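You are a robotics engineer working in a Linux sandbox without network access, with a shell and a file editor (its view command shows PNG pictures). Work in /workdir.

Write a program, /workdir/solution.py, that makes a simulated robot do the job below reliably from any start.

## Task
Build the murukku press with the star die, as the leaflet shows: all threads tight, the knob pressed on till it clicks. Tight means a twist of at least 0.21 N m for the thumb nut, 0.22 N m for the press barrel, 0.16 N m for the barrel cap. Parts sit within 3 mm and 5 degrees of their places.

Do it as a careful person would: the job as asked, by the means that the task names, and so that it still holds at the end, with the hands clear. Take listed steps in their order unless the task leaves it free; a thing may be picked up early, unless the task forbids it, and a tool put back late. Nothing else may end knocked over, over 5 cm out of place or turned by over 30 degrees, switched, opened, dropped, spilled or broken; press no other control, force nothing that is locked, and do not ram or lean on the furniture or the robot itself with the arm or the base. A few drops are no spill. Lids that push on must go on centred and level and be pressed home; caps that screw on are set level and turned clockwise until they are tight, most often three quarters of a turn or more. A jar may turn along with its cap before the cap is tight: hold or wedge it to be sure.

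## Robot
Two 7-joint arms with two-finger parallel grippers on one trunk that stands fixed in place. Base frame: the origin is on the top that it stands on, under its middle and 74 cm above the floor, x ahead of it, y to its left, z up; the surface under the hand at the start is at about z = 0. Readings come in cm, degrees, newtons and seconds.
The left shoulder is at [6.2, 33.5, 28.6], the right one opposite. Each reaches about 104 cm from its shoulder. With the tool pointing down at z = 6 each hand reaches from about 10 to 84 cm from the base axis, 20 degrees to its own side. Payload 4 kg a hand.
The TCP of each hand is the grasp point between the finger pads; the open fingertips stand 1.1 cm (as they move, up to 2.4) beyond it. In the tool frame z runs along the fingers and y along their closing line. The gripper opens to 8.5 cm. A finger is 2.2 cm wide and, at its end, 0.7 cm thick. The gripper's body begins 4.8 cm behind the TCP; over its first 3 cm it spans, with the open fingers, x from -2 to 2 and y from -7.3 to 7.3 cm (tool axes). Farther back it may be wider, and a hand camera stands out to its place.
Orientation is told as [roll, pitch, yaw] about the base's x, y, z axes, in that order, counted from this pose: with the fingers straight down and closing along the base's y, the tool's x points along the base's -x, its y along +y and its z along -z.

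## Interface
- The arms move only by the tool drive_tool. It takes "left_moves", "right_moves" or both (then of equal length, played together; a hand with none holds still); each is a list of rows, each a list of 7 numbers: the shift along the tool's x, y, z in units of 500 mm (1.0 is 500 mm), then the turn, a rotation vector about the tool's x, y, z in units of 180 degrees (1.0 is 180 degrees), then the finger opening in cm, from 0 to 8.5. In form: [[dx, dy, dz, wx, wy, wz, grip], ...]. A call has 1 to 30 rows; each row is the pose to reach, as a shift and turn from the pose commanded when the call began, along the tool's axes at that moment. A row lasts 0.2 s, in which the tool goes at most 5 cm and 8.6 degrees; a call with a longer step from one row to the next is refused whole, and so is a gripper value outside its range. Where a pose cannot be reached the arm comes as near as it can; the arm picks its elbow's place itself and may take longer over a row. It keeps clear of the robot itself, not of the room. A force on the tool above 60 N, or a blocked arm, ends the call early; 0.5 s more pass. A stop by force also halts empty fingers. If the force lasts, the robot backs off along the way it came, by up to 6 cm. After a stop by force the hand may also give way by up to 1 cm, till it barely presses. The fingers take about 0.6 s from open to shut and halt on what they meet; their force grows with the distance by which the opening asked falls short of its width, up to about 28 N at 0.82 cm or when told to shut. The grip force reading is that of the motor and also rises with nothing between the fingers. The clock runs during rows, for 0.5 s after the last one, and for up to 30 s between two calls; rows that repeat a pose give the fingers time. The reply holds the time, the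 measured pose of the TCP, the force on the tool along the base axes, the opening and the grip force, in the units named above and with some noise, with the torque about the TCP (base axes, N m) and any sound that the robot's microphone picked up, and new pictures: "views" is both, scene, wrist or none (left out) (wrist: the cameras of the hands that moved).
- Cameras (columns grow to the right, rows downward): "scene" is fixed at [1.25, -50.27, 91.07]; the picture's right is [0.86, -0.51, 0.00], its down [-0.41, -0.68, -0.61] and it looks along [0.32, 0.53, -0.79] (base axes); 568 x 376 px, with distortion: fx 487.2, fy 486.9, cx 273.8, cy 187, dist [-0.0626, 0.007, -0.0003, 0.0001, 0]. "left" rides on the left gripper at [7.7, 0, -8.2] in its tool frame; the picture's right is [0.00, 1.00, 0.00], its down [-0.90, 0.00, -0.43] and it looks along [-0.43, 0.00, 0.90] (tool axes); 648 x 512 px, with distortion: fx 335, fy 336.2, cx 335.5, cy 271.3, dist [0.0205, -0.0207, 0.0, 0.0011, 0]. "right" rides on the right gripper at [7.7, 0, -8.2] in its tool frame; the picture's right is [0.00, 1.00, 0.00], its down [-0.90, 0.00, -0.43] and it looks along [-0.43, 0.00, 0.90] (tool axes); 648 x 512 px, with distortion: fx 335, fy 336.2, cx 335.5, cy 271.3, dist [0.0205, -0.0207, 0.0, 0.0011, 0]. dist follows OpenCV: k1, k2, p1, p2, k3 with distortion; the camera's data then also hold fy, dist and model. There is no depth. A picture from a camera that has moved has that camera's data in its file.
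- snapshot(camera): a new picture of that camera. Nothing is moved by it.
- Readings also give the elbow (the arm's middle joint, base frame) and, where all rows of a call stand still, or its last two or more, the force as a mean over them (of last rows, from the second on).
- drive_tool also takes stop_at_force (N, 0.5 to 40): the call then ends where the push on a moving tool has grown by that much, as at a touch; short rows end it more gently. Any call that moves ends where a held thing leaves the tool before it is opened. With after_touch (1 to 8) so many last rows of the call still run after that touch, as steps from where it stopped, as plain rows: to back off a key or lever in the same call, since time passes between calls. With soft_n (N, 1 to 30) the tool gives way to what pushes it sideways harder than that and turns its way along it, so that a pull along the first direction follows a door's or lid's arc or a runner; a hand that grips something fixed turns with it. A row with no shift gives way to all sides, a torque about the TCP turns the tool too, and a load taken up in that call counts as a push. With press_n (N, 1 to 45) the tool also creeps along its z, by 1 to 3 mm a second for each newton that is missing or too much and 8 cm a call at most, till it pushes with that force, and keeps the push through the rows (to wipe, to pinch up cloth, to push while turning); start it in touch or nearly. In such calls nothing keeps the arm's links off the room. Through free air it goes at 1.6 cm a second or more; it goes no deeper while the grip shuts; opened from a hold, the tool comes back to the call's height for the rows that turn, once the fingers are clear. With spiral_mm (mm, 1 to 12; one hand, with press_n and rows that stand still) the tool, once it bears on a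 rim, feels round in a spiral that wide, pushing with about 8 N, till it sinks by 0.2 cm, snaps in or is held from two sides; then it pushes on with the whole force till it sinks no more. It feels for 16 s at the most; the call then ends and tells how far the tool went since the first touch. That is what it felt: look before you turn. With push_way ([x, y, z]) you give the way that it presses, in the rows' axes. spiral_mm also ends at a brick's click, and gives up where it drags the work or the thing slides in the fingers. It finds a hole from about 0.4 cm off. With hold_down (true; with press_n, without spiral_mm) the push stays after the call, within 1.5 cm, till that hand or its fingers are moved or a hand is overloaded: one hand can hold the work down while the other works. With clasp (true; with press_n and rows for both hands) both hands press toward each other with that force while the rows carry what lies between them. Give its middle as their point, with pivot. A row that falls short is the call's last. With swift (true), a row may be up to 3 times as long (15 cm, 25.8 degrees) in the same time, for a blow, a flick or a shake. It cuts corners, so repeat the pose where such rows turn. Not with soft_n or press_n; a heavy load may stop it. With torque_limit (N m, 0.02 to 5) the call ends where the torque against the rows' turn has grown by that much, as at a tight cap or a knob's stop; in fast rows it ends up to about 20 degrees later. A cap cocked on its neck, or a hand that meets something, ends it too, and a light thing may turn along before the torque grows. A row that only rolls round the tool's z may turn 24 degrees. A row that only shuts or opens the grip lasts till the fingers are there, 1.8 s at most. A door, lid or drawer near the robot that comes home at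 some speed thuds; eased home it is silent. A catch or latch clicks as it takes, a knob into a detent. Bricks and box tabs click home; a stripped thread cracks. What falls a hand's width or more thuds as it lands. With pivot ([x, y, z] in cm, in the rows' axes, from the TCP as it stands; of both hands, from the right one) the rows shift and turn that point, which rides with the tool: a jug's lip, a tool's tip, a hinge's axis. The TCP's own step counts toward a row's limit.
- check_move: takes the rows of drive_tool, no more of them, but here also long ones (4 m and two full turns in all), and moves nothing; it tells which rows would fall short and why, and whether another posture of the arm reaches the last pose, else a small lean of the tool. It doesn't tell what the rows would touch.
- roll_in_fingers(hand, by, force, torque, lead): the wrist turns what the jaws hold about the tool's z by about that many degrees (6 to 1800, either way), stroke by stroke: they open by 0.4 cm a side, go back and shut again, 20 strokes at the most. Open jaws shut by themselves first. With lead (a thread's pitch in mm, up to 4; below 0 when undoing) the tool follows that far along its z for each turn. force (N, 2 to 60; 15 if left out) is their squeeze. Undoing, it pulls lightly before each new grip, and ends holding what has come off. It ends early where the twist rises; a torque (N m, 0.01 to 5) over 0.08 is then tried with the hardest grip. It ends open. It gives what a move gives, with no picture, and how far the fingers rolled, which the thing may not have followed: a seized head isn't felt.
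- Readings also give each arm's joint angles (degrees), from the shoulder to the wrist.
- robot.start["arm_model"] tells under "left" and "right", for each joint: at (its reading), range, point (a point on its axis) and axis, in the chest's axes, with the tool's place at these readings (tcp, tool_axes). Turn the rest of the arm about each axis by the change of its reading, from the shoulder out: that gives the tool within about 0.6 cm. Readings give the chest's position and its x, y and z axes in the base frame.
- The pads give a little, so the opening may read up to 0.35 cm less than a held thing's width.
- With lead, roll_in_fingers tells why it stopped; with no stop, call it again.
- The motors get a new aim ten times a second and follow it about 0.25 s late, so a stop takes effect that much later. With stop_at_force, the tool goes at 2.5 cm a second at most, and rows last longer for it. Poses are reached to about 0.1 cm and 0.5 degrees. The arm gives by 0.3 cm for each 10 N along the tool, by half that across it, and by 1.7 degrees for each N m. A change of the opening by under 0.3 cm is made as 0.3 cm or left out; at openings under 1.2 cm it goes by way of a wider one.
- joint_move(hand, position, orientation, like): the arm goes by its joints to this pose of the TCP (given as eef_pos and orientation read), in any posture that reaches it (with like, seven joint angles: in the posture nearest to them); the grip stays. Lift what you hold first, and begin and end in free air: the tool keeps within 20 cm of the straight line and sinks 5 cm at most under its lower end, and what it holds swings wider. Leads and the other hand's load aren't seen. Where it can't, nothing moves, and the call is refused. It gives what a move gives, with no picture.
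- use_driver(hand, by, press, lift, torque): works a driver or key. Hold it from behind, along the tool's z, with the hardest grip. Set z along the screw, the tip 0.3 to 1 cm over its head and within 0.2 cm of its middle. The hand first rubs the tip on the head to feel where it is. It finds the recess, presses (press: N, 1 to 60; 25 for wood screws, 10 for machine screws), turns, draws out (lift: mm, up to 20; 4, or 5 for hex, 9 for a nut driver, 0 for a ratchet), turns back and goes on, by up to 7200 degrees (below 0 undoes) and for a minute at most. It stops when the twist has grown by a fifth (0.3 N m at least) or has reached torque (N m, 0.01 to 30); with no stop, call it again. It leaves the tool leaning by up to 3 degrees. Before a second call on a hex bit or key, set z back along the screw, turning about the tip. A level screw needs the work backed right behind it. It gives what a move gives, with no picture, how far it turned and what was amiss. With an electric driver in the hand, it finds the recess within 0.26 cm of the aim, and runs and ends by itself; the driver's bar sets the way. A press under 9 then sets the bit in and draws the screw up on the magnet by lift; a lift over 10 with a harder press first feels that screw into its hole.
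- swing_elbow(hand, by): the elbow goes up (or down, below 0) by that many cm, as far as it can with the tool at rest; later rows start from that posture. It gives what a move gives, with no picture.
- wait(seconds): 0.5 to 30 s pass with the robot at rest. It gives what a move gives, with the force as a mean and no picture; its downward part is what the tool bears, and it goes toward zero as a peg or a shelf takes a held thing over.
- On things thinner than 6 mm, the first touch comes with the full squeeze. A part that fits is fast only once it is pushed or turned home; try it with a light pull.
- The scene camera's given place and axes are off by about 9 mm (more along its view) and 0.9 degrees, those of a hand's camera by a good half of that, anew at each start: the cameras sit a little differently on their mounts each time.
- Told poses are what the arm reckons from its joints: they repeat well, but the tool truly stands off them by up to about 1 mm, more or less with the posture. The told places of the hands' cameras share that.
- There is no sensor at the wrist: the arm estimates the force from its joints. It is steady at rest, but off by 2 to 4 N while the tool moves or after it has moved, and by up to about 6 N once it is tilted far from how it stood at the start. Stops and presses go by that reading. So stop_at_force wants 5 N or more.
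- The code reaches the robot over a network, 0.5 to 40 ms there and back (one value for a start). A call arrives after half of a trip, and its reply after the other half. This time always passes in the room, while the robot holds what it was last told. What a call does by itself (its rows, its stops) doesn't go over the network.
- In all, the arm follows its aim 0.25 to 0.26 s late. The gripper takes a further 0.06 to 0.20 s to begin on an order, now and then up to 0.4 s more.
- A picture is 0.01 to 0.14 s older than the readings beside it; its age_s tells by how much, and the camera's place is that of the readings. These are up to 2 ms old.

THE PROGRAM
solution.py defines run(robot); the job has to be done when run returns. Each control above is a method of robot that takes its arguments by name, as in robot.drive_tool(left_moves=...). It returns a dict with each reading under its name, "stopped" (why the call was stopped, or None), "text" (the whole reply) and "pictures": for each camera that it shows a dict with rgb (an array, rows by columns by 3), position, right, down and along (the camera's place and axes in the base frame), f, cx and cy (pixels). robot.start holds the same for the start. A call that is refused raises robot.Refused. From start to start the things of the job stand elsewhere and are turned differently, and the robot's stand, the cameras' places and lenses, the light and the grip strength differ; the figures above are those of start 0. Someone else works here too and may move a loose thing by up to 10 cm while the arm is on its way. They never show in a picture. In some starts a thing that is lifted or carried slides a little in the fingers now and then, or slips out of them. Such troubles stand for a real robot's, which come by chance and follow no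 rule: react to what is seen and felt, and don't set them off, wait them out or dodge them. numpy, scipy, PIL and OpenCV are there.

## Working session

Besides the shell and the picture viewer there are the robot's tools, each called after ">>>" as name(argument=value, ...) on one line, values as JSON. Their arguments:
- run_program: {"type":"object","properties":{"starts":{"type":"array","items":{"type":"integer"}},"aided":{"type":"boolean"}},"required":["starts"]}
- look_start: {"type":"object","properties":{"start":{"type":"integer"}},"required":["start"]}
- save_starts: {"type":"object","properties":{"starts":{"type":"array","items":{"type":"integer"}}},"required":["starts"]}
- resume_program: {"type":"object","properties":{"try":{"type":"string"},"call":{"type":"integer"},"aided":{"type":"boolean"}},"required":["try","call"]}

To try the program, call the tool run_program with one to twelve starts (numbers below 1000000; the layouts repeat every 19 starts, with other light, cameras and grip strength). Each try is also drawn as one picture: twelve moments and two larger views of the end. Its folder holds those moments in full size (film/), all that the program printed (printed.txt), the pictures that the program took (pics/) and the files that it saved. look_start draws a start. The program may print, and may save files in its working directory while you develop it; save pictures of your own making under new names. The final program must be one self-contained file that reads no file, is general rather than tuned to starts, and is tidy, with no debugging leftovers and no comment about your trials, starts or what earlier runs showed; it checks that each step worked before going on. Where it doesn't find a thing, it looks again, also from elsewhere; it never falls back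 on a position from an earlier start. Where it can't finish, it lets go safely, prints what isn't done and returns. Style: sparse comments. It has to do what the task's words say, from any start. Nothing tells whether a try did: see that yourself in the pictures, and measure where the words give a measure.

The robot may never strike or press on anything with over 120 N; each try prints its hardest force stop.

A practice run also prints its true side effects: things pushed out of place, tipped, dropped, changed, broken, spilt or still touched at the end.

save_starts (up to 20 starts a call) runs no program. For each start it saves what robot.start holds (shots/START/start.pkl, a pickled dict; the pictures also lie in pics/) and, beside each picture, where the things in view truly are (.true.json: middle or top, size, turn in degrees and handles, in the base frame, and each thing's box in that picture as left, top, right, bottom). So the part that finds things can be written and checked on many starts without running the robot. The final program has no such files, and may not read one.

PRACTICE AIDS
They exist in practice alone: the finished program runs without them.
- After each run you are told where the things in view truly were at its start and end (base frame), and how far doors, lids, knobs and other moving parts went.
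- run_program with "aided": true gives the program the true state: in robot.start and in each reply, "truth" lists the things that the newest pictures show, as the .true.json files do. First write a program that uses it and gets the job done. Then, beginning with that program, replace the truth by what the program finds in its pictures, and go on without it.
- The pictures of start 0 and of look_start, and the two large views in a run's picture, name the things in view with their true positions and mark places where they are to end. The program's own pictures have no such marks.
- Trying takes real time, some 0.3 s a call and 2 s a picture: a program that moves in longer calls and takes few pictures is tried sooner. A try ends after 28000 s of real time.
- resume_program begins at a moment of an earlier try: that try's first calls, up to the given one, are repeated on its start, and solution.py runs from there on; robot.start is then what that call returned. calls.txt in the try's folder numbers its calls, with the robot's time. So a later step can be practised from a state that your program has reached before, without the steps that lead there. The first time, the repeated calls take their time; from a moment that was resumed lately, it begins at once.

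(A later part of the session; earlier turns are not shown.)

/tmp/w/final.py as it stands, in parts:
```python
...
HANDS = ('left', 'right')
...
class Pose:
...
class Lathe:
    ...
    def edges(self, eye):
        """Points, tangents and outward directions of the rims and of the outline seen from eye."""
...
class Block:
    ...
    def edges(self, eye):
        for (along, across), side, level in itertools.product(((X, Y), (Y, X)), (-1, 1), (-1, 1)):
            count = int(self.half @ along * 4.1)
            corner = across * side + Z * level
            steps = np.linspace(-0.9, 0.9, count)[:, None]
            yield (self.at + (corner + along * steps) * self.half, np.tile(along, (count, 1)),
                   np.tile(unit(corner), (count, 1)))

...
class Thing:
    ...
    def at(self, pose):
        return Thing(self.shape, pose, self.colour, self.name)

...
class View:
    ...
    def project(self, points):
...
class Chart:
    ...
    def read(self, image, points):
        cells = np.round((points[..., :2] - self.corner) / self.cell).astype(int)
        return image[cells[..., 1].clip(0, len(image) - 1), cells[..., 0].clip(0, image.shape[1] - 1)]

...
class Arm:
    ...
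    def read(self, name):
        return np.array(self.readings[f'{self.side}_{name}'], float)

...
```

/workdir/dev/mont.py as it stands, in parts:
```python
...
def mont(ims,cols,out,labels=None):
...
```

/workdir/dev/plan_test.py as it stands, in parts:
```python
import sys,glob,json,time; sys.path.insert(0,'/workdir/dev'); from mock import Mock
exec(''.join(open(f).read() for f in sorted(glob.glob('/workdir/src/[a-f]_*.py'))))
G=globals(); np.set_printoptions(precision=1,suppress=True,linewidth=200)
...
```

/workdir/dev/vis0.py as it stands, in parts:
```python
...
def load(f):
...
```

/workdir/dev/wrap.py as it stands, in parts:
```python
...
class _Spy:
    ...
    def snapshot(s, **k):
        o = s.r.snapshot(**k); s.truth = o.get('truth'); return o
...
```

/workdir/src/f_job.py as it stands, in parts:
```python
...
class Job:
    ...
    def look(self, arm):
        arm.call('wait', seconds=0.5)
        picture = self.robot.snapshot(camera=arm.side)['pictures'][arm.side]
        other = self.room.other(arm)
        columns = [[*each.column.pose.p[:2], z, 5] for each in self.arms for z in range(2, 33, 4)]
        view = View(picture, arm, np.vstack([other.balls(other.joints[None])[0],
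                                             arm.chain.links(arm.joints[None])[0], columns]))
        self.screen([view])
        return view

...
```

>>> run_program(starts=[0,1,3,7,9,12,15,18], aided=true)

```text
start 0: the program ran to its end; ended at 1135 s after 365 calls; force stops 0; side effects: none; picture: runs/010_start0/film.png
truly, at the start (base frame, cm): press yoke middle [30.5, 21.7, 1.1], turned -46.0 degrees; star die middle [53.9, 9.8, 2.9], turned -90.0 degrees; plunger middle [58.6, -43.1, 6.1], turned 67.0 degrees; thumb nut middle [43.5, 16.9, 0.8], turned 69.0 degrees; thumb nut middle [50.5, -2.3, 0.8], turned 18.0 degrees; press barrel middle [53.4, -14.7, 2.4], turned -88.0 degrees; barrel cap middle [29.7, -15.1, 1.1], turned 81.0 degrees; plunger knob middle [41.5, -38.1, 2.0], turned 154.0 degrees; press leaflet middle [68.4, -10.9, 13.3], turned -91.0 degrees; noodle die middle [53.9, 17.8, 2.9], turned -90.0 degrees; die rest middle [53.9, 13.8, 1.3], turned -90.0 degrees; murukku tray middle [55.0, -60.0, 1.1], turned -2.0 degrees
truly, at the end (base frame, cm): press yoke middle [39.0, -10.0, 7.3], turned -90.0 degrees; star die middle [39.0, -10.0, 7.4], turned -121.0 degrees; plunger middle [58.6, -43.1, 6.1], turned 67.0 degrees; thumb nut middle [39.0, -17.0, 8.1], turned 6.0 degrees; thumb nut middle [39.0, -3.0, 8.1], turned 93.0 degrees; press barrel middle [51.1, -13.0, 3.8], turned -60.0 degrees; barrel cap middle [29.7, -15.1, 1.1], turned 81.0 degrees; plunger knob middle [41.5, -38.1, 2.0], turned 154.0 degrees
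yoke: seen [-0.01  0.01 -0.03] tilt 0.3 score 0.78
thumb nut: seen [-0.03  0.03 -0.07] tilt 1.3 score 0.62
thumb nut: seen [ 0.01  0.07 -0.05] tilt 0.7 score 0.59
star die: seen [ 0.01 -0.05 -0.  ] tilt 2.3 score 0.68
barrel: it could not be taken
barrel: it could not be taken
barrel: it is not to be seen
barrel: it is not to be seen
barrel: it is not to be seen
Stopped: the barrel could not be fitted. Not fitted: barrel, plunger, cap, knob.

start 1: the program ran to its end; ended at 1549 s after 514 calls; force stops 0; side effects: none; picture: runs/010_start1/film.png
truly, at the start (base frame, cm): press yoke middle [18.7, 40.5, 1.1], turned -62.0 degrees; star die middle [41.9, 34.2, 2.9], turned -71.0 degrees; plunger middle [25.6, -7.6, 6.1], turned -121.0 degrees; thumb nut middle [19.1, 19.7, 0.8], turned -56.0 degrees; thumb nut middle [39.6, 24.9, 0.8], turned 108.0 degrees; press barrel middle [39.0, 14.7, 2.4], turned 140.0 degrees; barrel cap middle [44.3, -0.6, 1.1], turned 52.0 degrees; plunger knob middle [16.7, 3.3, 2.0], turned 117.0 degrees; noodle die middle [39.3, 41.7, 2.9], turned -71.0 degrees; die rest middle [40.6, 38.0, 1.3], turned -71.0 degrees; press leaflet middle [60.0, 28.1, 13.3], turned -90.0 degrees; dough basin middle [45.0, 70.0, 4.1], turned -90.0 degrees
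truly, at the end (base frame, cm): press yoke middle [29.0, 20.0, 7.3], turned -90.0 degrees; star die middle [29.0, 20.1, 7.4], turned -71.0 degrees; plunger middle [25.6, -7.6, 6.1], turned -121.0 degrees; thumb nut middle [29.0, 27.0, 8.1], turned 53.0 degrees; thumb nut middle [29.0, 13.0, 8.1], turned 107.0 degrees; press barrel middle [39.0, 14.7, 2.4], turned 140.0 degrees; barrel cap middle [44.3, -0.6, 1.1], turned 52.0 degrees; plunger knob middle [16.7, 3.3, 2.0], turned 117.0 degrees; press leaflet middle [60.0, 28.1, 13.3], turned -90.0 degrees; die rest middle [40.6, 38.0, 1.3], turned -71.0 degrees; noodle die middle [39.3, 41.7, 2.9], turned -71.0 degrees; murukku tray middle [45.0, -30.0, 1.1], turned -2.0 degrees
yoke: seen [-0.02  0.05  0.01] tilt 0.0 score 0.82
thumb nut: seen [ 0.02  0.01 -0.05] tilt 1.4 score 0.80
thumb nut: seen [-0.01  0.02 -0.01] tilt 0.9 score 0.80
star die: seen [-0.   -0.02  0.1 ] tilt 0.8 score 0.70
barrel: it could not be taken
barrel: it could not be taken
barrel: it could not be taken
barrel: it could not be taken
barrel: it could not be taken
Stopped: the barrel could not be fitted. Not fitted: barrel, plunger, cap, knob.

start 3: the program ran to its end; ended at 1429 s after 509 calls; force stops 0; side effects: none; picture: runs/010_start3/film.png
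truly, at the start (base frame, cm): press yoke middle [23.8, 12.9, 1.1], turned -177.0 degrees; star die middle [53.6, 7.9, 2.9], turned -79.0 degrees; plunger middle [49.8, -8.9, 6.1], turned -117.0 degrees; thumb nut middle [52.7, -2.3, 0.8], turned 142.0 degrees; thumb nut middle [39.4, 15.9, 0.8], turned 85.0 degrees; press barrel middle [41.0, -27.6, 2.4], turned 28.0 degrees; barrel cap middle [24.2, -6.6, 1.1], turned -76.0 degrees; plunger knob middle [47.2, -38.9, 2.0], turned 59.0 degrees; noodle die middle [52.1, 15.7, 2.9], turned -79.0 degrees; die rest middle [52.8, 11.8, 1.3], turned -79.0 degrees; press leaflet middle [68.5, -16.8, 13.3], turned -90.0 degrees
truly, at the end (base frame, cm): press yoke middle [39.0, -10.0, 7.3], turned 90.0 degrees; star die middle [39.0, -9.9, 7.4], turned -111.0 degrees; plunger middle [49.8, -8.9, 6.1], turned -117.0 degrees; thumb nut middle [39.0, -17.0, 8.1], turned -133.0 degrees; thumb nut middle [39.0, -3.0, 8.1], turned 41.0 degrees; press barrel middle [42.1, -27.8, 3.8], turned -100.0 degrees; barrel cap middle [24.2, -6.6, 1.1], turned -76.0 degrees; plunger knob middle [47.2, -38.9, 2.0], turned 59.0 degrees; noodle die middle [52.1, 15.7, 2.9], turned -79.0 degrees
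yoke: stopped (right hand): the held thing left the tool; the commanded pose is now the measured one
yoke: it slipped from the fingers
yoke: seen [0.   0.02 0.02] tilt 0.1 score 0.86
thumb nut: seen [0.01 0.01 0.02] tilt 0.5 score 0.77
thumb nut: seen [0.03 0.01 0.03] tilt 0.8 score 0.78
star die: seen [0.02 0.01 0.01] tilt 0.5 score 0.85
barrel: it could not be taken
barrel: it could not be taken
barrel: it could not be taken
barrel: it could not be taken
barrel: it is not to be seen
Stopped: the barrel could not be fitted. Not fitted: barrel, plunger, cap, knob.

start 7: the program ran to its end; ended at 644 s after 136 calls; force stops 0; side effects: none; picture: runs/010_start7/film.png
truly, at the start (base frame, cm): press yoke middle [30.2, 21.2, 1.1], turned -94.0 degrees; star die middle [64.4, 8.1, 2.9], turned -68.0 degrees; plunger middle [35.4, -32.1, 6.1], turned -21.0 degrees; thumb nut middle [30.9, -1.4, 0.8], turned -13.0 degrees; thumb nut middle [47.3, 20.7, 0.8], turned 54.0 degrees; press barrel middle [31.0, -15.1, 2.4], turned -102.0 degrees; barrel cap middle [41.7, 6.8, 1.1], turned 59.0 degrees; plunger knob middle [33.4, -24.1, 2.0], turned -121.0 degrees; press leaflet middle [59.9, -20.9, 13.3], turned -86.0 degrees; noodle die middle [61.4, 15.5, 2.9], turned -68.0 degrees; dough basin middle [55.0, 40.0, 4.1], turned -90.0 degrees; die rest middle [62.9, 11.8, 1.3], turned -68.0 degrees
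truly, at the end (base frame, cm): press yoke middle [39.0, -10.0, 7.3], turned -90.0 degrees; star die middle [39.0, -10.1, 7.4], turned -100.0 degrees; plunger middle [35.4, -32.1, 6.1], turned -21.0 degrees; thumb nut middle [39.0, -3.0, 8.1], turned 123.0 degrees; thumb nut middle [39.0, -17.0, 8.1], turned -9.0 degrees; press barrel middle [31.0, -15.1, 2.4], turned -102.0 degrees; barrel cap middle [41.7, 6.8, 1.1], turned 59.0 degrees; plunger knob middle [33.4, -24.1, 2.0], turned -121.0 degrees; press leaflet middle [59.9, -20.9, 13.3], turned -86.0 degrees; die rest middle [62.9, 11.8, 1.3], turned -68.0 degrees; noodle die middle [61.4, 15.5, 2.9], turned -68.0 degrees
yoke: seen [ 0.01 -0.01 -0.03] tilt 0.4 score 0.86
thumb nut: seen [ 0.02  0.03 -0.05] tilt 0.6 score 0.69
thumb nut: seen [ 0.02 -0.01 -0.05] tilt 0.6 score 0.70
star die: seen [-0.01  0.01 -0.1 ] tilt 0.9 score 0.77
barrel: no hand can get at it
barrel: no hand can get at it
barrel: no hand can get at it
barrel: no hand can get at it
barrel: no hand can get at it
Stopped: the barrel could not be fitted. Not fitted: barrel, plunger, cap, knob.

start 9: the program ran to its end; ended at 2004 s after 558 calls; force stops 0; side effects: none; picture: runs/010_start9/film.png
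truly, at the start (base frame, cm): press yoke middle [17.2, 38.9, 1.1], turned -97.0 degrees; star die middle [41.6, 33.4, 2.9], turned -90.0 degrees; plunger middle [24.0, -12.7, 6.1], turned 180.0 degrees; thumb nut middle [28.1, 36.6, 0.8], turned 20.0 degrees; thumb nut middle [10.7, 17.8, 0.8], turned -152.0 degrees; press barrel middle [42.3, 20.6, 2.4], turned 9.0 degrees; barrel cap middle [25.0, 0.5, 1.1], turned 174.0 degrees; plunger knob middle [19.7, 8.1, 2.0], turned 111.0 degrees; noodle die middle [41.7, 41.4, 2.9], turned -90.0 degrees; die rest middle [41.6, 37.4, 1.3], turned -90.0 degrees; dough basin middle [45.0, 70.0, 4.1], turned -90.0 degrees; press leaflet middle [58.5, 16.7, 13.3], turned -89.0 degrees
truly, at the end (base frame, cm): press yoke middle [29.0, 20.0, 7.3], turned -90.0 degrees; star die middle [29.0, 20.0, 7.4], turned -99.0 degrees; plunger middle [24.0, -12.7, 6.1], turned 180.0 degrees; thumb nut middle [29.0, 27.0, 8.1], turned -61.0 degrees; thumb nut middle [29.0, 13.0, 8.1], turned -38.0 degrees; press barrel middle [42.3, 20.6, 2.4], turned 9.0 degrees; barrel cap middle [25.0, 0.5, 1.1], turned 174.0 degrees; plunger knob middle [19.7, 8.1, 2.0], turned 111.0 degrees; press leaflet middle [58.5, 16.7, 13.3], turned -89.0 degrees; die rest middle [41.6, 37.4, 1.3], turned -90.0 degrees; noodle die middle [41.7, 41.4, 2.9], turned -90.0 degrees
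yoke: seen [ 0.01 -0.04  0.08] tilt 0.2 score 0.81
thumb nut: seen [-0.02 -0.04 -0.05] tilt 0.6 score 0.81
thumb nut: there is no place to put it down
thumb nut: seen [0.07 0.02 0.04] tilt 0.6 score 0.80
star die: seen [ 0.   -0.04  0.07] tilt 0.8 score 0.83
barrel: it could not be taken
barrel: it could not be taken
barrel: it could not be taken
barrel: it could not be taken
barrel: it could not be taken
Stopped: the barrel could not be fitted. Not fitted: barrel, plunger, cap, knob.

start 12: the program ran to its end; ended at 965 s after 278 calls; force stops 0; side effects: none; picture: runs/010_start12/film.png
truly, at the start (base frame, cm): press yoke middle [26.1, 13.6, 1.1], turned -135.0 degrees; star die middle [52.0, 3.0, 2.9], turned -106.0 degrees; plunger middle [25.2, -23.4, 6.1], turned -32.0 degrees; thumb nut middle [45.7, -22.6, 0.8], turned 110.0 degrees; thumb nut middle [47.0, -4.9, 0.8], turned 155.0 degrees; press barrel middle [52.8, -13.2, 2.4], turned 28.0 degrees; barrel cap middle [15.6, -24.3, 1.1], turned -56.0 degrees; plunger knob middle [28.4, -6.8, 2.0], turned -25.0 degrees; noodle die middle [54.2, 10.7, 2.9], turned -106.0 degrees; die rest middle [53.1, 6.9, 1.3], turned -106.0 degrees; press leaflet middle [69.8, -20.7, 13.3], turned -91.0 degrees; dough basin middle [55.0, 40.0, 4.1], turned -90.0 degrees
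truly, at the end (base frame, cm): press yoke middle [39.0, -10.0, 7.3], turned -90.0 degrees; star die middle [39.0, -9.9, 7.4], turned -108.0 degrees; plunger middle [25.2, -23.4, 6.1], turned -32.0 degrees; thumb nut middle [39.0, -17.0, 8.1], turned 16.0 degrees; thumb nut middle [39.0, -3.0, 8.1], turned 143.0 degrees; press barrel middle [51.2, -25.0, 3.8], turned 100.0 degrees; barrel cap middle [15.6, -24.3, 1.1], turned -56.0 degrees; plunger knob middle [28.4, -6.8, 2.0], turned -25.0 degrees
yoke: seen [ 0.03  0.01 -0.11] tilt 0.3 score 0.83
thumb nut: seen [ 0.06 -0.02 -0.03] tilt 0.0 score 0.80
thumb nut: seen [-0.05 -0.04  0.  ] tilt 1.4 score 0.77
star die: seen [-0.16 -0.06  0.88] tilt 2.1 score 0.67
barrel: it is not to be seen
barrel: it is not to be seen
barrel: it is not to be seen
barrel: it is not to be seen
barrel: it is not to be seen
Stopped: the barrel could not be fitted. Not fitted: barrel, plunger, cap, knob.

start 15: the program ran to its end; ended at 1462 s after 479 calls; force stops 0; side effects: none; picture: runs/010_start15/film.png
truly, at the start (base frame, cm): press yoke middle [40.6, 12.6, 1.1], turned 161.0 degrees; star die middle [59.2, -14.5, 2.9], turned 178.0 degrees; plunger middle [16.2, 20.2, 6.1], turned -75.0 degrees; thumb nut middle [35.2, -14.5, 0.8], turned 86.0 degrees; thumb nut middle [54.2, 13.5, 0.8], turned 163.0 degrees; press barrel middle [22.3, 0.2, 2.4], turned 73.0 degrees; barrel cap middle [9.2, -22.4, 1.1], turned 16.0 degrees; plunger knob middle [25.0, -16.7, 2.0], turned 164.0 degrees; press leaflet middle [35.4, -35.0, 13.3], turned -180.0 degrees; die rest middle [63.2, -14.6, 1.3], turned 178.0 degrees; noodle die middle [67.2, -14.8, 2.9], turned 178.0 degrees
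truly, at the end (base frame, cm): press yoke middle [35.0, -4.0, 7.3], turned -180.0 degrees; star die middle [35.1, -3.9, 7.4], turned -151.0 degrees; plunger middle [16.2, 20.2, 6.1], turned -75.0 degrees; thumb nut middle [28.0, -4.0, 8.1], turned 51.0 degrees; thumb nut middle [42.0, -4.0, 8.1], turned -151.0 degrees; press barrel middle [13.7, -5.7, 2.4], turned -45.0 degrees; barrel cap middle [9.2, -22.4, 1.1], turned 16.0 degrees; plunger knob middle [25.0, -16.7, 2.0], turned 164.0 degrees; press leaflet middle [35.4, -35.0, 13.3], turned -180.0 degrees; murukku tray middle [-15.0, -20.0, 1.1], turned -92.0 degrees
yoke: seen [-0.01  0.01  0.01] tilt 0.2 score 0.75
thumb nut: seen [ 0.07 -0.04  0.06] tilt 1.2 score 0.83
thumb nut: seen [ 0.01 -0.03 -0.03] tilt 0.6 score 0.62
star die: seen [ 0.03 -0.01 -0.07] tilt 0.3 score 0.78
barrel: it could not be taken
barrel: it could not be taken
barrel: it could not be taken
barrel: it could not be taken
barrel: it could not be taken
Stopped: the barrel could not be fitted. Not fitted: barrel, plunger, cap, knob.

start 18: the program ran to its end; ended at 952 s after 271 calls; force stops 0; side effects: none; picture: runs/010_start18/film.png
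truly, at the start (base frame, cm): press yoke middle [63.1, -3.1, 1.1], turned -176.0 degrees; star die middle [59.7, -16.1, 2.9], turned -174.0 degrees; plunger middle [24.4, -15.3, 6.1], turned -108.0 degrees; thumb nut middle [19.6, 6.1, 0.8], turned 50.0 degrees; thumb nut middle [47.1, 18.1, 0.8], turned 84.0 degrees; press barrel middle [2.1, -11.7, 2.4], turned 116.0 degrees; barrel cap middle [38.8, -18.4, 1.1], turned 26.0 degrees; plunger knob middle [13.5, -17.2, 2.0], turned -70.0 degrees; press leaflet middle [34.6, -35.0, 13.3], turned 180.0 degrees; die rest middle [63.7, -15.7, 1.3], turned -174.0 degrees; noodle die middle [67.7, -15.3, 2.9], turned -174.0 degrees; dough basin middle [85.0, -20.0, 4.1], turned 180.0 degrees
truly, at the end (base frame, cm): press yoke middle [35.0, -4.0, 7.3], turned -180.0 degrees; star die middle [35.1, -4.0, 7.4], turned -145.0 degrees; plunger middle [24.4, -15.3, 6.1], turned -108.0 degrees; thumb nut middle [28.0, -4.0, 8.1], turned 104.0 degrees; thumb nut middle [42.0, -4.0, 8.1], turned 129.0 degrees; press barrel middle [2.1, -11.7, 2.4], turned 116.0 degrees; barrel cap middle [38.8, -18.4, 1.1], turned 26.0 degrees; plunger knob middle [13.5, -17.2, 2.0], turned -70.0 degrees; press leaflet middle [34.6, -35.0, 13.3], turned 180.0 degrees
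yoke: the fingers missed it
yoke: seen [0.01 0.03 0.01] tilt 0.3 score 0.84
thumb nut: seen [-0.02  0.01  0.02] tilt 0.5 score 0.71
thumb nut: seen [-0.01 -0.    0.06] tilt 0.9 score 0.79
star die: seen [ 0.04 -0.02 -0.03] tilt 0.7 score 0.83
barrel: it is not to be seen
barrel: it is not to be seen
barrel: it is not to be seen
barrel: it is not to be seen
barrel: it is not to be seen
Stopped: the barrel could not be fitted. Not fitted: barrel, plunger, cap, knob.
```

```bash
cd /workdir; sed -n '/===== barrel/,$p' runs/010_start0/log.txt | cut -c1-210 | head -70
```

```text
===== barrel
  t629.7 r2330 l joint  [53.21 -8.1  14.42] [  0.3 -45.  -88.2] F [ 0.9 -1.3 -1.9] g 8.51 [ 24  43   2  94 -69  45 -62]  
  t630.9 r2332 l joint  [53.23 -8.05  8.95] [  0.  -45.  -88.2] F [ 0.7 -0.1 -1.4] g 8.51 [ 24  49   2  95 -75  44 -53]  
look 25 fetch [('s barrel', [53.4, -14.7, 2.4], 90)]
spot ('barrel', None, None, None)
  t637.1 r2341 l joint  [21.47 59.81 48.05] [   0.     0.1 -120.1] F [ 1.2 -0.8 -1.1] g 8.51 [-54   1   7  74   0 105   0]  
  t641.2 r2346 r joint  [ 53.36 -14.69  30.02] [  0.    0.  -90.1] F [ 0.   0.  -0.2] g 8.51 [20 28 -2 71  1 81 68]  
look 26 peer [('s barrel', [53.4, -14.7, 2.4], 90)]
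  t647.6 r2355 r joint  [ 53.4  -14.73  29.97] [  -0.2    0.  -179.8] F [ 0.6 -0.4  0. ] g 8.51 [ 21  28   1  71  -1  81 -20]  
look 27 peer [('s barrel', [53.4, -14.7, 2.4], 90)]
spot ('barrel', array([ 53.46, -14.76,   2.41]), 90, np.float64(0.8570423914364734))
  t655.9 r2375 r joint  [53.26 -8.08  9.08] [  0.1 -45.1 -88.2] F [ 0.8 -0.4  0.4] g 8.51 [44 66 -2 53 32 96 39]  
look 28 fetch [('s barrel', [53.4, -14.7, 2.4], 90)]
spot ('barrel', None, None, None)
  t659.7 r2385 r joint  [ 53.44 -14.76  30.02] [  -0.1    0.1 -134.8] F [ 0.4 -0.2  0.1] g 8.51 [20 28 -1 71  0 81 24]  
look 29 peer [('s barrel', [53.4, -14.7, 2.4], 90)]
  t666.1 r2399 r joint  [ 53.46 -14.76  29.99] [  0.2   0.  -45.1] F [ 0.3 -2.9 -0.7] g 8.51 [ 19  28  -2  71   1  81 113]  
look 30 peer [('s barrel', [53.4, -14.7, 2.4], 90)]
spot ('barrel', array([ 53.46, -14.78,   2.41]), 90, np.float64(0.8320435256160466))
  t675.0 r2422 r joint  [53.29 -8.14  9.03] [  0.  -45.1 -88.2] F [0.5 0.4 0.9] g 8.51 [45 66  0 53 31 95 40]  
look 31 fetch [('s barrel', [53.4, -14.7, 2.4], 90)]
spot ('barrel', None, None, None)
  t678.8 r2431 r joint  [ 53.41 -14.79  29.96] [   0.2    0.2 -135.2] F [-0.1  0.5  0. ] g 8.51 [20 28 -1 71  0 81 24]  
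look 32 peer [('s barrel', [53.4, -14.7, 2.4], 90)]
  t685.1 r2446 r joint  [ 53.47 -14.8   30.  ] [ -0.1   0.2 135.2] F [-0.4  0.2  0.4] g 8.51 [ 21  28   1  71   0  81 -65]  
look 33 peer [('s barrel', [53.4, -14.7, 2.4], 90)]
spot ('barrel', array([ 53.48, -14.74,   2.41]), 90, np.float64(0.8295727046992231))
  t694.2 r2471 r joint  [53.18 -8.09  9.05] [ 0.1 45.1 92.5] F [0.5 0.3 0.6] g 8.51 [  45   65    0   53   31   94 -140]  
look 34 fetch [('s barrel', [53.4, -14.7, 2.4], 90)]
spot ('barrel', None, None, None)
  t698.0 r2481 r joint  [ 53.5  -14.81  30.03] [ 0.1  0.1 90.1] F [ 0.7  0.1 -0.8] g 8.51 [  22   28    1   70   -1   82 -110]  
look 35 peer [('s barrel', [53.4, -14.7, 2.4], 90)]
  t704.4 r2494 r joint  [ 53.49 -14.74  30.01] [  0.2  -0.1 179.8] F [-0.6 -0.8  1. ] g 8.51 [ 20  28  -1  70   1  82 -22]  
look 36 peer [('s barrel', [53.4, -14.7, 2.4], 90)]
spot ('barrel', array([ 53.49, -14.77,   2.41]), 90, np.float64(0.8610463372371036))
  t712.8 r2513 r joint  [53.26 -8.14  9.03] [ -0.1 -45.  -87.5] F [1.3 0.6 0. ] g 8.51 [44 66 -2 53 33 95 40]  
look 37 fetch [('s barrel', [53.4, -14.7, 2.4], 90)]
spot ('barrel', None, None, None)
  t716.6 r2521 r joint  [ 53.47 -14.81  29.99] [   0.2    0.2 -135.1] F [ 0.  -0.1  0.4] g 8.51 [20 28 -2 71  1 81 23]  
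look 38 peer [('s barrel', [53.4, -14.7, 2.4], 90)]
  t723.0 r2535 r joint  [ 53.5  -14.76  29.99] [ -0.1   0.1 135. ] F [ 0.5 -0.1  0.9] g 8.51 [ 21  28   0  71   0  81 -66]  
look 39 peer [('s barrel', [53.4, -14.7, 2.4], 90)]
spot ('barrel', array([ 53.49, -14.76,   2.41]), 90, np.float64(0.8256135912480563))
  t731.9 r2557 r joint  [53.17 -8.11  9.04] [-0.2 45.1 92.3] F [0.3 0.7 0.3] g 8.51 [  46   65    1   54   31   94 -140]  
look 40 fetch [('s barrel', [53.4, -14.7, 2.4], 90)]
spot ('barrel', None, None, None)
  t735.6 r2566 r joint  [ 53.47 -14.82  30.06] [ 0.1  0.  90.1] F [ 0.6 -0.6 -0.5] g 8.51 [  21   28    0   70    0   82 -111]  
look 41 peer [('s barrel', [53.4, -14.7, 2.4], 90)]
  t742.0 r2581 r joint  [ 53.53 -14.75  30.01] [  -0.1    0.2 -179.9] F [ 0.3 -0.5  0. ] g 8.51 [ 21  28   0  71   0  81 -21]  
look 42 peer [('s barrel', [53.4, -14.7, 2.4], 90)]
spot ('barrel', array([ 53.47, -14.76,   2.41]), 90, np.float64(0.8727319628442728))
  t750.3 r2601 r joint  [53.19 -8.17  9.02] [  0.1 -45.1 -87.7] F [-0.4  0.2  1.7] g 8.51 [45 65 -2 54 33 95 39]  
look 43 fetch [('s barrel', [53.4, -14.7, 2.4], 90)]
spot ('barrel', None, None, None)
  t754.1 r2611 r joint  [ 53.45 -14.78  30.08] [   0.     0.1 -135.1] F [-0.7  0.7 -0.8] g 8.51 [20 28 -1 71  1 81 24]  
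look 44 peer [('s barrel', [53.4, -14.7, 2.4], 90)]
  t760.5 r2626 r joint  [ 53.51 -14.75  29.96] [ -0.2   0.  135. ] F [ 0.3 -0.6  0.2] g 8.51 [ 22  28   2  71  -1  81 -65]  
look 45 peer [('s barrel', [53.4, -14.7, 2.4], 90)]
spot ('barrel', array([ 53.49, -14.78,   2.41]), 90, np.float64(0.827952152693473))
  t769.6 r2647 r joint  [53.21 -8.16  9.1 ] [ 0.1 45.  92.5] F [-0.7  1.7  2.1] g 8.51 [  45   65    0   54   32   94 -140]  
look 46 fetch [('s barrel', [53.4, -14.7, 2.4], 90)]
spot ('barrel', None, None, None)
PRINT barrel: it could not be taken
===== barrel
  t773.4 r2653 r joint  [ 53.45 -14.75  30.04] [ 0.   0.2 90.1] F [0.6 1.8 0.6] g 8.51 [  22   28    1   70    0   82 -110]  
look 47 peer [('s barrel', [53.4, -14.7, 2.4], 90)]
  t779.8 r2662 r joint  [ 53.48 -14.78  29.99] [  0.1   0.  179.8] F [-0.1 -1.6  0.4] g 8.51 [ 21  28  -1  71   0  81 -21]  
look 48 peer [('s barrel', [53.4, -14.7, 2.4], 90)]
spot ('barrel', array([ 53.45, -14.75,   2.41]), 90, np.float64(0.8539201086422722))
  t788.2 r2680 r joint  [53.21 -8.09  9.1 ] [  0.3 -45.  -88.1] F [-1.   0.8  0.7] g 8.51 [45 66 -1 53 32 95 40]  
```

```bash
cd /workdir; for s in 1 3 9 12 15 18; do echo "--- $s"; sed -n '/===== barrel/,$p' runs/010_start$s/log.txt | grep -v '^  t' | cut -c1-170 | head -14; done
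```

```text
--- 1
===== barrel
look 27 fetch [('s barrel', [39.0, 14.7, 2.4], 90)]
spot ('barrel', None, None, None)
look 28 peer [('s barrel', [39.0, 14.7, 2.4], 90)]
look 29 peer [('s barrel', [39.0, 14.7, 2.4], 90)]
spot ('barrel', array([38.87, 14.75,  2.41]), 90, np.float64(0.8258028221629419))
look 30 fetch [('s barrel', [39.0, 14.7, 2.4], 90)]
spot ('barrel', None, None, None)
look 31 peer [('s barrel', [39.0, 14.7, 2.4], 90)]
look 32 peer [('s barrel', [39.0, 14.7, 2.4], 90)]
spot ('barrel', array([38.87, 14.76,  2.41]), 90, np.float64(0.8317791794523083))
look 33 fetch [('s barrel', [39.0, 14.7, 2.4], 90)]
spot ('barrel', None, None, None)
look 34 peer [('s barrel', [39.0, 14.7, 2.4], 90)]
--- 3
===== barrel
look 34 fetch [('s barrel', [41.0, -27.6, 2.4], 90)]
spot ('barrel', None, None, None)
look 35 peer [('s barrel', [41.0, -27.6, 2.4], 90)]
look 36 peer [('s barrel', [41.0, -27.6, 2.4], 90)]
spot ('barrel', array([ 40.98, -27.54,   2.41]), 90, np.float64(0.8769116442487535))
look 37 fetch [('s barrel', [41.0, -27.6, 2.4], 90)]
spot ('barrel', None, None, None)
look 38 peer [('s barrel', [41.0, -27.6, 2.4], 90)]
look 39 peer [('s barrel', [41.0, -27.6, 2.4], 90)]
spot ('barrel', array([ 40.97, -27.52,   2.41]), 90, np.float64(0.8721412648499821))
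look 40 fetch [('s barrel', [41.0, -27.6, 2.4], 90)]
spot ('barrel', None, None, None)
look 41 peer [('s barrel', [41.0, -27.6, 2.4], 90)]
--- 9
===== barrel
look 35 fetch [('s barrel', [42.3, 20.6, 2.4], 90)]
spot ('barrel', None, None, None)
look 36 peer [('s barrel', [42.3, 20.6, 2.4], 90)]
look 37 peer [('s barrel', [42.3, 20.6, 2.4], 90)]
spot ('barrel', array([42.35, 20.55,  2.41]), 90, np.float64(0.8677972425303202))
look 38 fetch [('s barrel', [42.3, 20.6, 2.4], 90)]
spot ('barrel', None, None, None)
look 39 peer [('s barrel', [42.3, 20.6, 2.4], 90)]
look 40 peer [('s barrel', [42.3, 20.6, 2.4], 90)]
spot ('barrel', array([42.36, 20.55,  2.41]), 90, np.float64(0.8433148670855706))
look 41 fetch [('s barrel', [42.3, 20.6, 2.4], 90)]
spot ('barrel', None, None, None)
look 42 peer [('s barrel', [42.3, 20.6, 2.4], 90)]
--- 12
===== barrel
look 25 fetch [('s barrel', [52.8, -13.2, 2.4], 90)]
spot ('barrel', array([ 52.69, -13.21,   2.4 ]), 90, np.float64(0.8376608073493469))
look 26 put_down [('s barrel', [51.0, -25.0, 6.8], 180)]
hold barrel [-0.   -0.03  0.02] [ 0.02 -0.3  -0.61] 0.7369138797665147
look 27 fetch [('s barrel', [51.2, -25.0, 3.8], 180)]
spot ('barrel', None, None, None)
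look 28 peer [('s barrel', [51.2, -25.0, 3.8], 180)]
look 29 peer [('s barrel', [51.2, -25.0, 3.8], 180)]
spot ('barrel', None, None, None)
look 30 sweep [('s barrel', [51.2, -25.0, 3.8], 180)]
look 31 sweep [('s barrel', [51.2, -25.0, 3.8], 180)]
look 32 sweep [('s barrel', [51.2, -25.0, 3.8], 180)]
look 33 sweep [('s barrel', [51.2, -25.0, 3.8], 180)]
--- 15
===== barrel
look 25 fetch [('s barrel', [13.7, -5.7, 2.4], 90)]
spot ('barrel', array([13.65, -5.79,  2.4 ]), 90, np.float64(0.761001387214255))
look 26 fetch [('s barrel', [13.7, -5.7, 2.4], 90)]
spot ('barrel', None, None, None)
look 27 peer [('s barrel', [13.7, -5.7, 2.4], 90)]
look 28 peer [('s barrel', [13.7, -5.7, 2.4], 90)]
spot ('barrel', array([13.73, -5.72,  2.41]), 90, np.float64(0.8174346166954245))
look 29 fetch [('s barrel', [13.7, -5.7, 2.4], 90)]
spot ('barrel', None, None, None)
look 30 peer [('s barrel', [13.7, -5.7, 2.4], 90)]
look 31 peer [('s barrel', [13.7, -5.7, 2.4], 90)]
spot ('barrel', array([13.74, -5.72,  2.41]), 90, np.float64(0.8172048692693316))
look 32 fetch [('s barrel', [13.7, -5.7, 2.4], 90)]
--- 18
===== barrel
look 28 peer [('s barrel', [2.1, -11.7, 2.4], 90)]
look 29 peer [('s barrel', [2.1, -11.7, 2.4], 90)]
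spot ('barrel', None, None, None)
look 30 sweep [('s barrel', [2.1, -11.7, 2.4], 90)]
look 31 sweep [('s barrel', [2.1, -11.7, 2.4], 90)]
look 32 sweep [('s barrel', [2.1, -11.7, 2.4], 90)]
look 33 sweep [('s barrel', [2.1, -11.7, 2.4], 90)]
look 34 sweep [('s barrel', [2.1, -11.7, 2.4], 90)]
look 35 sweep [('s barrel', [2.1, -11.7, 2.4], 90)]
spot ('barrel', None, None, None)
PRINT barrel: it is not to be seen
===== barrel
look 36 peer [('s barrel', [2.1, -11.7, 2.4], 90)]
```

```bash
cd /workdir; cat > dev/vis1.py <<'E'
import glob,pickle,time,sys
exec(''.join(open(f).read() for f in sorted(glob.glob('/workdir/src/[a-f]_*.py'))))
sys.path.insert(0,'/workdir/dev'); from mont import mont
np.set_printoptions(precision=2,suppress=True,linewidth=200)
class R_: pass
_st={}
def start_of(s):
    if s%19 not in _st: _st[s%19]=pickle.load(open(f'/workdir/shots/{s%19}/start.pkl','rb'))
    return _st[s%19]
def loadv(run,s,ns):
    """-> job (state of last), views, dicts"""
    r=R_(); r.start=start_of(s); j=Job(r); vs=[]; ds=[]
    for n in ([ns] if isinstance(ns,int) else ns):
        d=pickle.load(open(f'/workdir/runs/{run:03d}_start{s}/v{n:03d}.pkl','rb')); ds.append(d)
        j.readings.update(d['rd']); arm=j.arms[HANDS.index(d['side'])]; arm.eye=d['eye']
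        for t,p in zip((j.stand,j.leaflet,j.rest,*j.parts),d['things']): t.pose=p and Pose(*p)
        j.press=[j.stand]+j.parts[:max(d['step'],0)]
        pic=dict(d['pic']); pic['rgb']=cv2.imdecode(pic['rgb'],1)
        if d['hold']: arm.load=j.parts[d['step']]; arm.hold=Pose(*d['hold'])
        vs.append(j.view(pic,arm))
    return j,vs,ds
def draw(v,things,scale=1,others=()):
    im=cv2.resize(v.picture['rgb'][...,::-1]*(0.6+0.4*v.free[...,None]),None,fx=scale,fy=scale,interpolation=cv2.INTER_CUBIC).clip(0,255).astype(np.uint8)
    for t in things:
        f=t.pose and v.edges(t,others,2)
        if f:
            for q in (v.project(f[0])+.5)*scale-.5: cv2.circle(im,tuple(np.round(q).astype(int).tolist()),int(scale>1.5),(0,0,255),-1)
    return im
def crop(v,things,at,half=110,scale=2,others=()):
    im=draw(v,things,scale,others); c=(v.project(at[None])[0]*scale).astype(int); h=half*scale
    im=cv2.copyMakeBorder(im,h,h,h,h,0); c=np.clip(c,0,[im.shape[1]-2*h,im.shape[0]-2*h]); return im[c[1]:c[1]+2*h,c[0]:c[0]+2*h]
E
python3 - <<'E'
import re
p='/workdir/src/f_job.py'; s=open(p).read()
s=s.replace("""        picture = self.robot.snapshot(camera=arm.side)['pictures'][arm.side]
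        other = self.room.other(arm)
""","""        return self.view(self.robot.snapshot(camera=arm.side)['pictures'][arm.side], arm)

    def view(self, picture, arm):
        other = self.room.other(arm)
""")
open(p,'w').write(s)
E
cat > /tmp/w/t5.py <<'E'
exec(open('/workdir/dev/vis1.py').read())
ims=[]
for s,n in ((0,25),(1,27),(9,35),(12,27),(12,28),(18,28)):
    j,vs,ds=loadv(10,s,n); ims.append(draw(vs[0],[j.parts[4]]))
mont(ims,3,'/workdir/my/a.jpg')
E
python3 /tmp/w/t5.py
```

```text
(no output)
```

View /workdir/my/a.jpg

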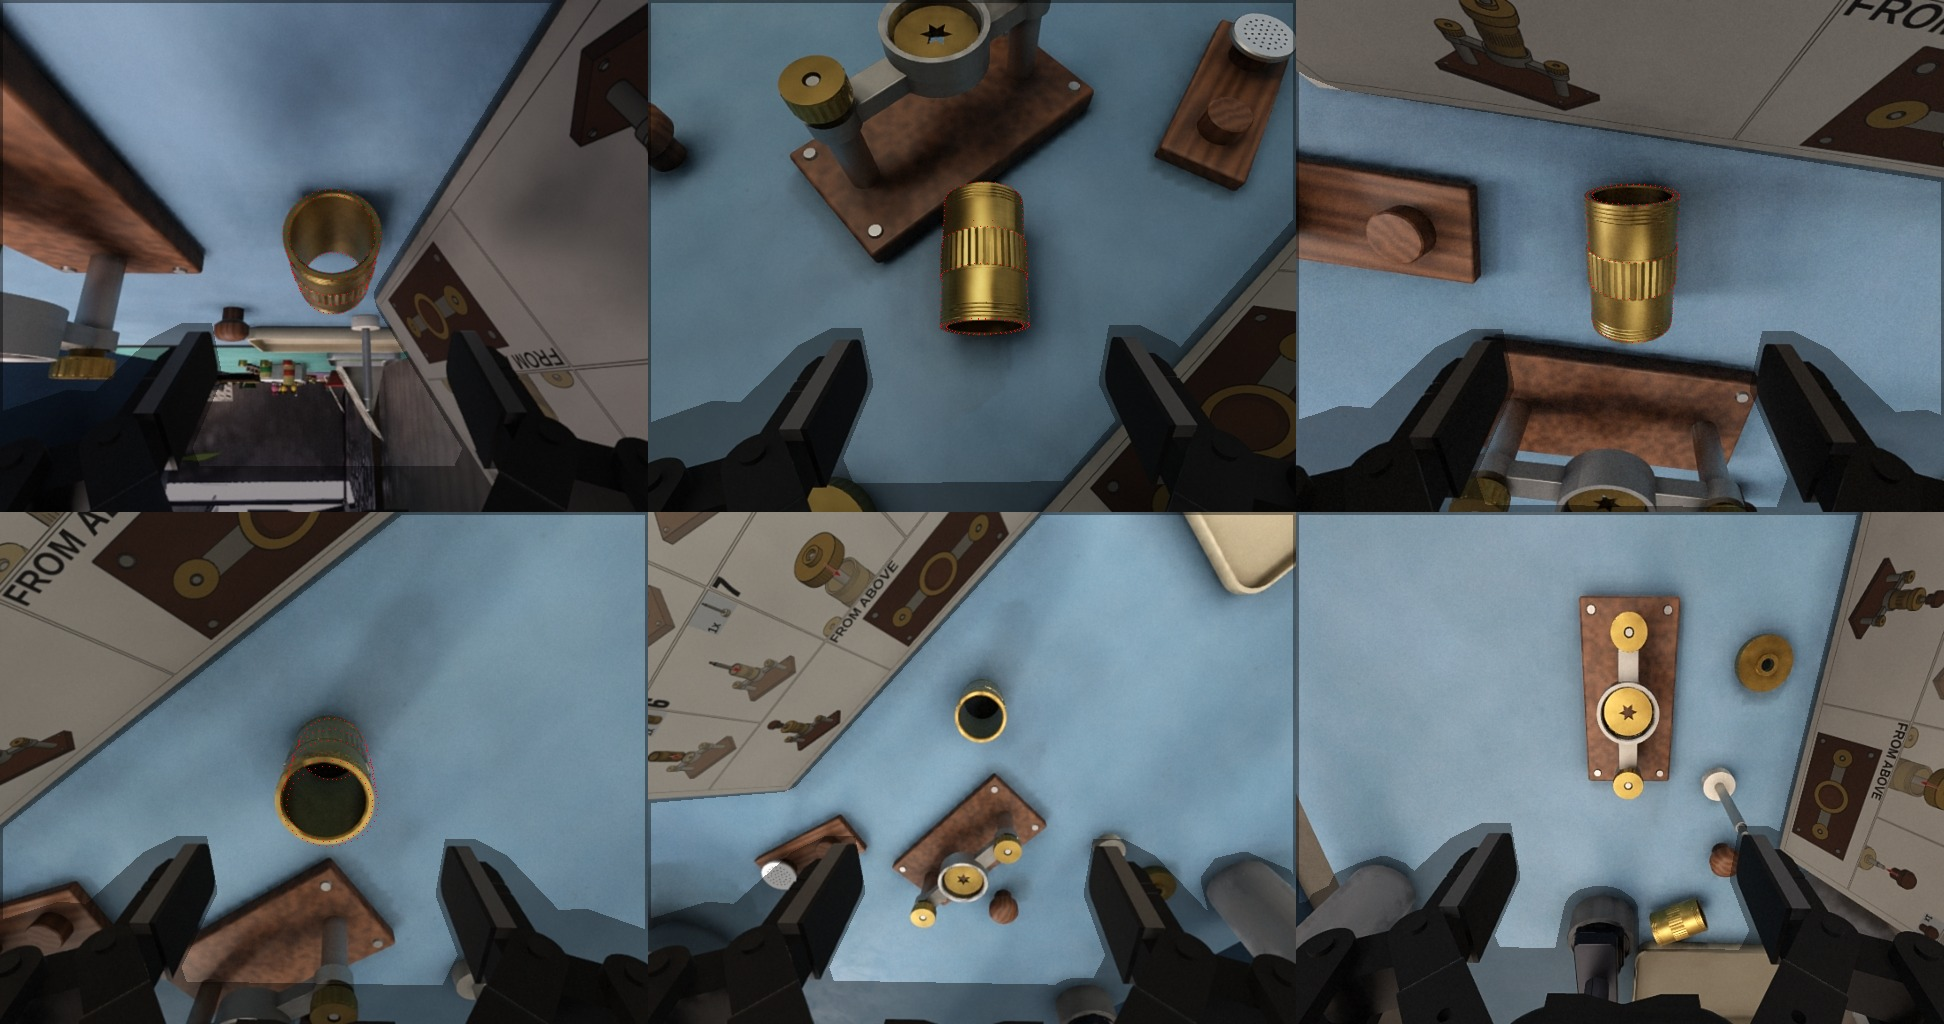

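```bash
cd /workdir; sed -n '1,/===== thumb/p' runs/010_start3/log.txt | sed -n '/^survey/,$p' | cut -c1-230
```

```text
survey ('[38.97 -9.96 -0.  ] [ 0.    0.   90.01]', [array([ 0.95,  0.61,  0.69, -0.15, -0.13, -0.17]), array([-0.05,  0.1 , -0.07,  0.16, -0.12, -0.17])], [('yoke', array([23.71, 12.99,  1.04])), ('thumb nut', array([52.65, -2.23,
===== yoke
  t105.4 r295 r joint  [23.66 13.04 10.29] [ 0.  -0.3  3.4] F [ 0.8 -0.5 -0.2] g 8.52 [ 67  38  -3  94   3  49 112]  
look 13 fetch [('ess yoke', [23.8, 12.9, 1.1], 0)]
spot ('yoke', None, None, None)
  t109.3 r306 r joint  [23.68 13.02 30.05] [-0.2 -0.2  0.2] F [ 0.1 -0.4 -0.9] g 8.52 [ 68  26  -1  74   1  80 111]  
look 14 peer [('ess yoke', [23.8, 12.9, 1.1], 0)]
  t115.7 r321 r joint  [23.7  12.97 30.04] [ -0.2   0.  -89.8] F [-0.5  0.  -1.7] g 8.52 [69 26  0 74  0 80 22]  
look 15 peer [('ess yoke', [23.8, 12.9, 1.1], 0)]
spot ('yoke', array([23.73, 12.95,  1.05]), 0, np.float64(0.831805065390035))
  t122.7 r340 r joint  [23.73 12.93 10.29] [  -0.1    0.  -146.7] F [ 0.7 -0.2  0.2] g 8.52 [ 69  38   0  94   0  49 -35]  
look 16 fetch [('ess yoke', [23.8, 12.9, 1.1], 0)]
spot ('yoke', array([23.74, 12.89,  1.05]), 0, np.float64(0.7850189637260491))
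  t125.4 r347 r drive  [23.72 12.86  8.28] [  -0.1    0.  -146.7] F [ 0.3 -1.   0.3] g 7.8 [ 69  39   0  95   0  46 -35]  
  t128.6 r353 r drive {'stop_at_force': 12} [23.7  12.89  2.29] [   0.     0.  -146.7] F [-0.1 -0.4  0.6] g 7.8 [ 69  45   0  97   0  38 -35]  
  t130.2 r358 r drive  [23.71 12.88  2.28] [  -0.1    0.1 -146.7] F [ 0.1 -0.1  1.1] g 5.76 [ 69  45   0  97   0  38 -35]  
  t131.3 r363 r drive  [23.7  12.9   5.81] [  -0.1    0.1 -146.7] F [ 1.   0.3 -0.7] g 5.76 [ 69  42   0  96   0  42 -35]  
  t132.7 r369 r joint  [23.76 12.91 13.61] [  -0.1    0.1 -146.7] F [ 0.9 -0.1 -2.7] g 5.76 [ 69  35   0  92   0  54 -35]  
  t134.9 r378 r joint  [32.24  4.33 13.67] [  0.1  -0.3 174.7] F [0.2 1.  0.2] g 0.0 [ 54  31   0  99   0  51 -60] stopped (right hand): the held thing left the tool; the commanded pose is now the measured one {'heard': 'thud'}
PRINT yoke: stopped (right hand): the held thing left the tool; the commanded pose is now the measured one
  t136.2 r380 r drive  [32.19  4.38 13.69] [  0.   -0.3 174.9] F [0.1 0.9 0. ] g 6.84 [ 54  31   0  99   0  50 -60]  
  t137.9 r384 r drive  [32.2   4.37 21.73] [ -0.1  -0.2 174.9] F [ 0.2 -0.4 -1.2] g 6.84 [ 54  25   0  92   0  63 -60]  
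  t138.8 r387 r drive  [32.2   4.37 21.72] [  0.   -0.2 174.9] F [ 0.5 -0.6 -1.4] g 8.52 [ 54  25   0  92   0  63 -60]  
===== yoke
  t142.1 r394 r joint  [32.23  4.33 30.  ] [  -0.1    0.2 -135.3] F [ 0.4 -0.3 -0.1] g 8.52 [ 53  21  -3  82   1  77 -11]  
look 17 peer [('ess yoke', [31.3, 4.4, 1.1], 0)]
  t148.5 r408 r joint  [32.23  4.35 29.97] [  0.1   0.1 -45.1] F [ 0.8 -0.8 -0.3] g 8.52 [52 21 -3 82  1 77 79]  
look 18 peer [('ess yoke', [31.3, 4.4, 1.1], 0)]
spot ('yoke', array([31.26,  4.45,  1.05]), 0, np.float64(0.8501209578933513))
  t154.1 r422 r joint  [31.21  4.44 10.26] [ -0.1   0.  -39.3] F [ 1.1 -0.2  0.2] g 8.52 [ 54  34  -2 102   2  44  83]  
look 19 fetch [('ess yoke', [31.3, 4.4, 1.1], 0)]
spot ('yoke', array([31.26,  4.4 ,  1.05]), 0, np.float64(0.789305089317581))
  t156.8 r430 r drive  [31.25  4.41  8.29] [ -0.1   0.  -39.4] F [-0.4  0.3  0.9] g 7.84 [ 54  36  -2 103   2  42  83]  
  t159.8 r437 r drive {'stop_at_force': 12} [31.27  4.44  2.3 ] [ -0.1   0.  -39.4] F [0.8 0.4 1.5] g 7.8 [ 54  42  -2 105   3  33  82]  
  t161.4 r443 r drive  [31.24  4.4   2.29] [ -0.1   0.  -39.4] F [ 0.8 -0.2  2.8] g 5.76 [ 54  42  -2 105   3  33  82]  
  t163.1 r448 r drive  [31.26  4.39  5.82] [ -0.1   0.  -39.4] F [0.8 0.5 0.4] g 0.0 [ 54  38  -3 104   3  38  82] stopped in row 3 (right hand): the held thing left the tool; the commanded pose is now the measured one 
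PRINT yoke: it slipped from the fingers
  t164.2 r450 r drive  [31.27  4.36  5.82] [ -0.1   0.  -39.4] F [1.1 1.  0.8] g 6.8 [ 54  38  -3 104   3  38  82]  
  t165.9 r454 r drive  [31.27  4.42 13.8 ] [  0.    0.  -39.4] F [ 1.   0.3 -0.3] g 6.8 [ 53  30  -5 100   3  50  82]  
  t167.1 r457 r drive  [31.27  4.42 13.79] [  0.    0.  -39.4] F [ 0.4 -0.1  0. ] g 8.52 [ 53  30  -5 100   3  50  82]  
===== yoke
  t169.2 r463 r joint  [31.25  4.43 30.01] [  0.   -0.3 -44.7] F [ 0.7 -0.3 -0.3] g 8.52 [55 20 -1 83  1 77 79]  
look 20 peer [('ess yoke', [31.3, 4.5, 1.1], 0)]
  t175.6 r475 r joint  [31.25  4.41 29.98] [   0.     0.  -134.9] F [ 0.8  0.  -0.8] g 8.52 [ 55  20  -1  83   0  77 -11]  
look 21 peer [('ess yoke', [31.3, 4.5, 1.1], 0)]
spot ('yoke', array([31.26,  4.48,  1.05]), 0, np.float64(0.8462354883262106))
  t182.9 r493 r joint  [31.28  4.45 10.26] [  0.   -0.1 154.3] F [0.4 0.4 0.4] g 8.52 [ 56  33   1 102  -1  44 -80]  
look 22 fetch [('ess yoke', [31.3, 4.5, 1.1], 0)]
spot ('yoke', array([31.3 ,  4.47,  1.05]), 0, np.float64(0.7828807174067455))
  t185.6 r501 r drive  [31.3  4.5  8.3] [  0.   -0.1 154.4] F [ 0.4 -0.5 -0.1] g 7.8 [ 56  36   1 103  -1  41 -80]  
  t188.7 r508 r drive {'stop_at_force': 12} [31.32  4.53  2.33] [  0.   -0.2 154.4] F [-0.6 -1.  -0.5] g 7.8 [ 56  42   1 105  -2  33 -80]  
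  t190.4 r513 r drive  [31.3   4.51  2.32] [  0.1  -0.2 154.3] F [-0.5 -0.2 -0.5] g 5.8 [ 56  42   1 105  -2  33 -80]  
  t191.5 r517 r drive  [31.29  4.47  5.81] [  0.1  -0.2 154.4] F [ 0.6 -0.5 -1.8] g 5.8 [ 56  38   1 104  -2  38 -80]  
  t192.9 r523 r joint  [31.27  4.43 13.62] [  0.1  -0.2 154.4] F [ 1.3  0.4 -2.3] g 5.8 [ 57  30   2 100  -1  50 -80]  
  t195.8 r534 r joint  [38.98 -9.94 13.64] [ 0.2 -0.3 90.1] F [ 0.3  0.3 -2.2] g 5.8 [  36   25    1  110   -1   45 -123]  
look 23 lower [('ess yoke', [39.0, -9.9, 12.3], 0)]
hold yoke [-0.02 -0.01 -0.01] [-0.26 -0.16  0.05] 0.8318216879500284
  t198.2 r544 r drive  [ 38.9  -10.01  11.8 ] [-0.2 -0.1 89.6] F [ 1.7 -0.1 -1. ] g 5.8 [  36   27    2  111   -1   42 -124]  
  t204.8 r565 r drive {'stop_at_force': 7} [38.96 -9.97  8.43] [-0.2 -0.2 89.6] F [0.5 0.3 2.1] g 5.8 [  36   31    2  113   -2   36 -124]  
lower ('base moved', array([ 0.01, -0.05, -0.01]), 'bottom', array([38.98, -9.96,  6.12]), 'seat', array([ 38.97, -10.01,   6.2 ]))
  t205.7 r568 r drive  [38.95 -9.97  8.26] [-0.2 -0.2 90.1] F [ 0.2  0.5 -0.8] g 7.05 [  36   31    2  113   -2   36 -123]  
  t207.0 r571 r drive  [ 38.94 -10.    13.85] [-0.3 -0.2 90.1] F [ 0.2  0.9 -0.3] g 7.05 [  36   25    2  110   -1   45 -123]  
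  t208.1 r574 r drive  [ 38.94 -10.    13.83] [-0.3 -0.2 89.6] F [0.1 0.7 0.5] g 8.52 [  37   25    3  110   -2   45 -124]  
look 24 confirm [('ess yoke', [39.0, -10.0, 7.3], 0)]
PRINT yoke: seen [0.   0.02 0.02] tilt 0.1 score 0.86
===== thumb nut
```

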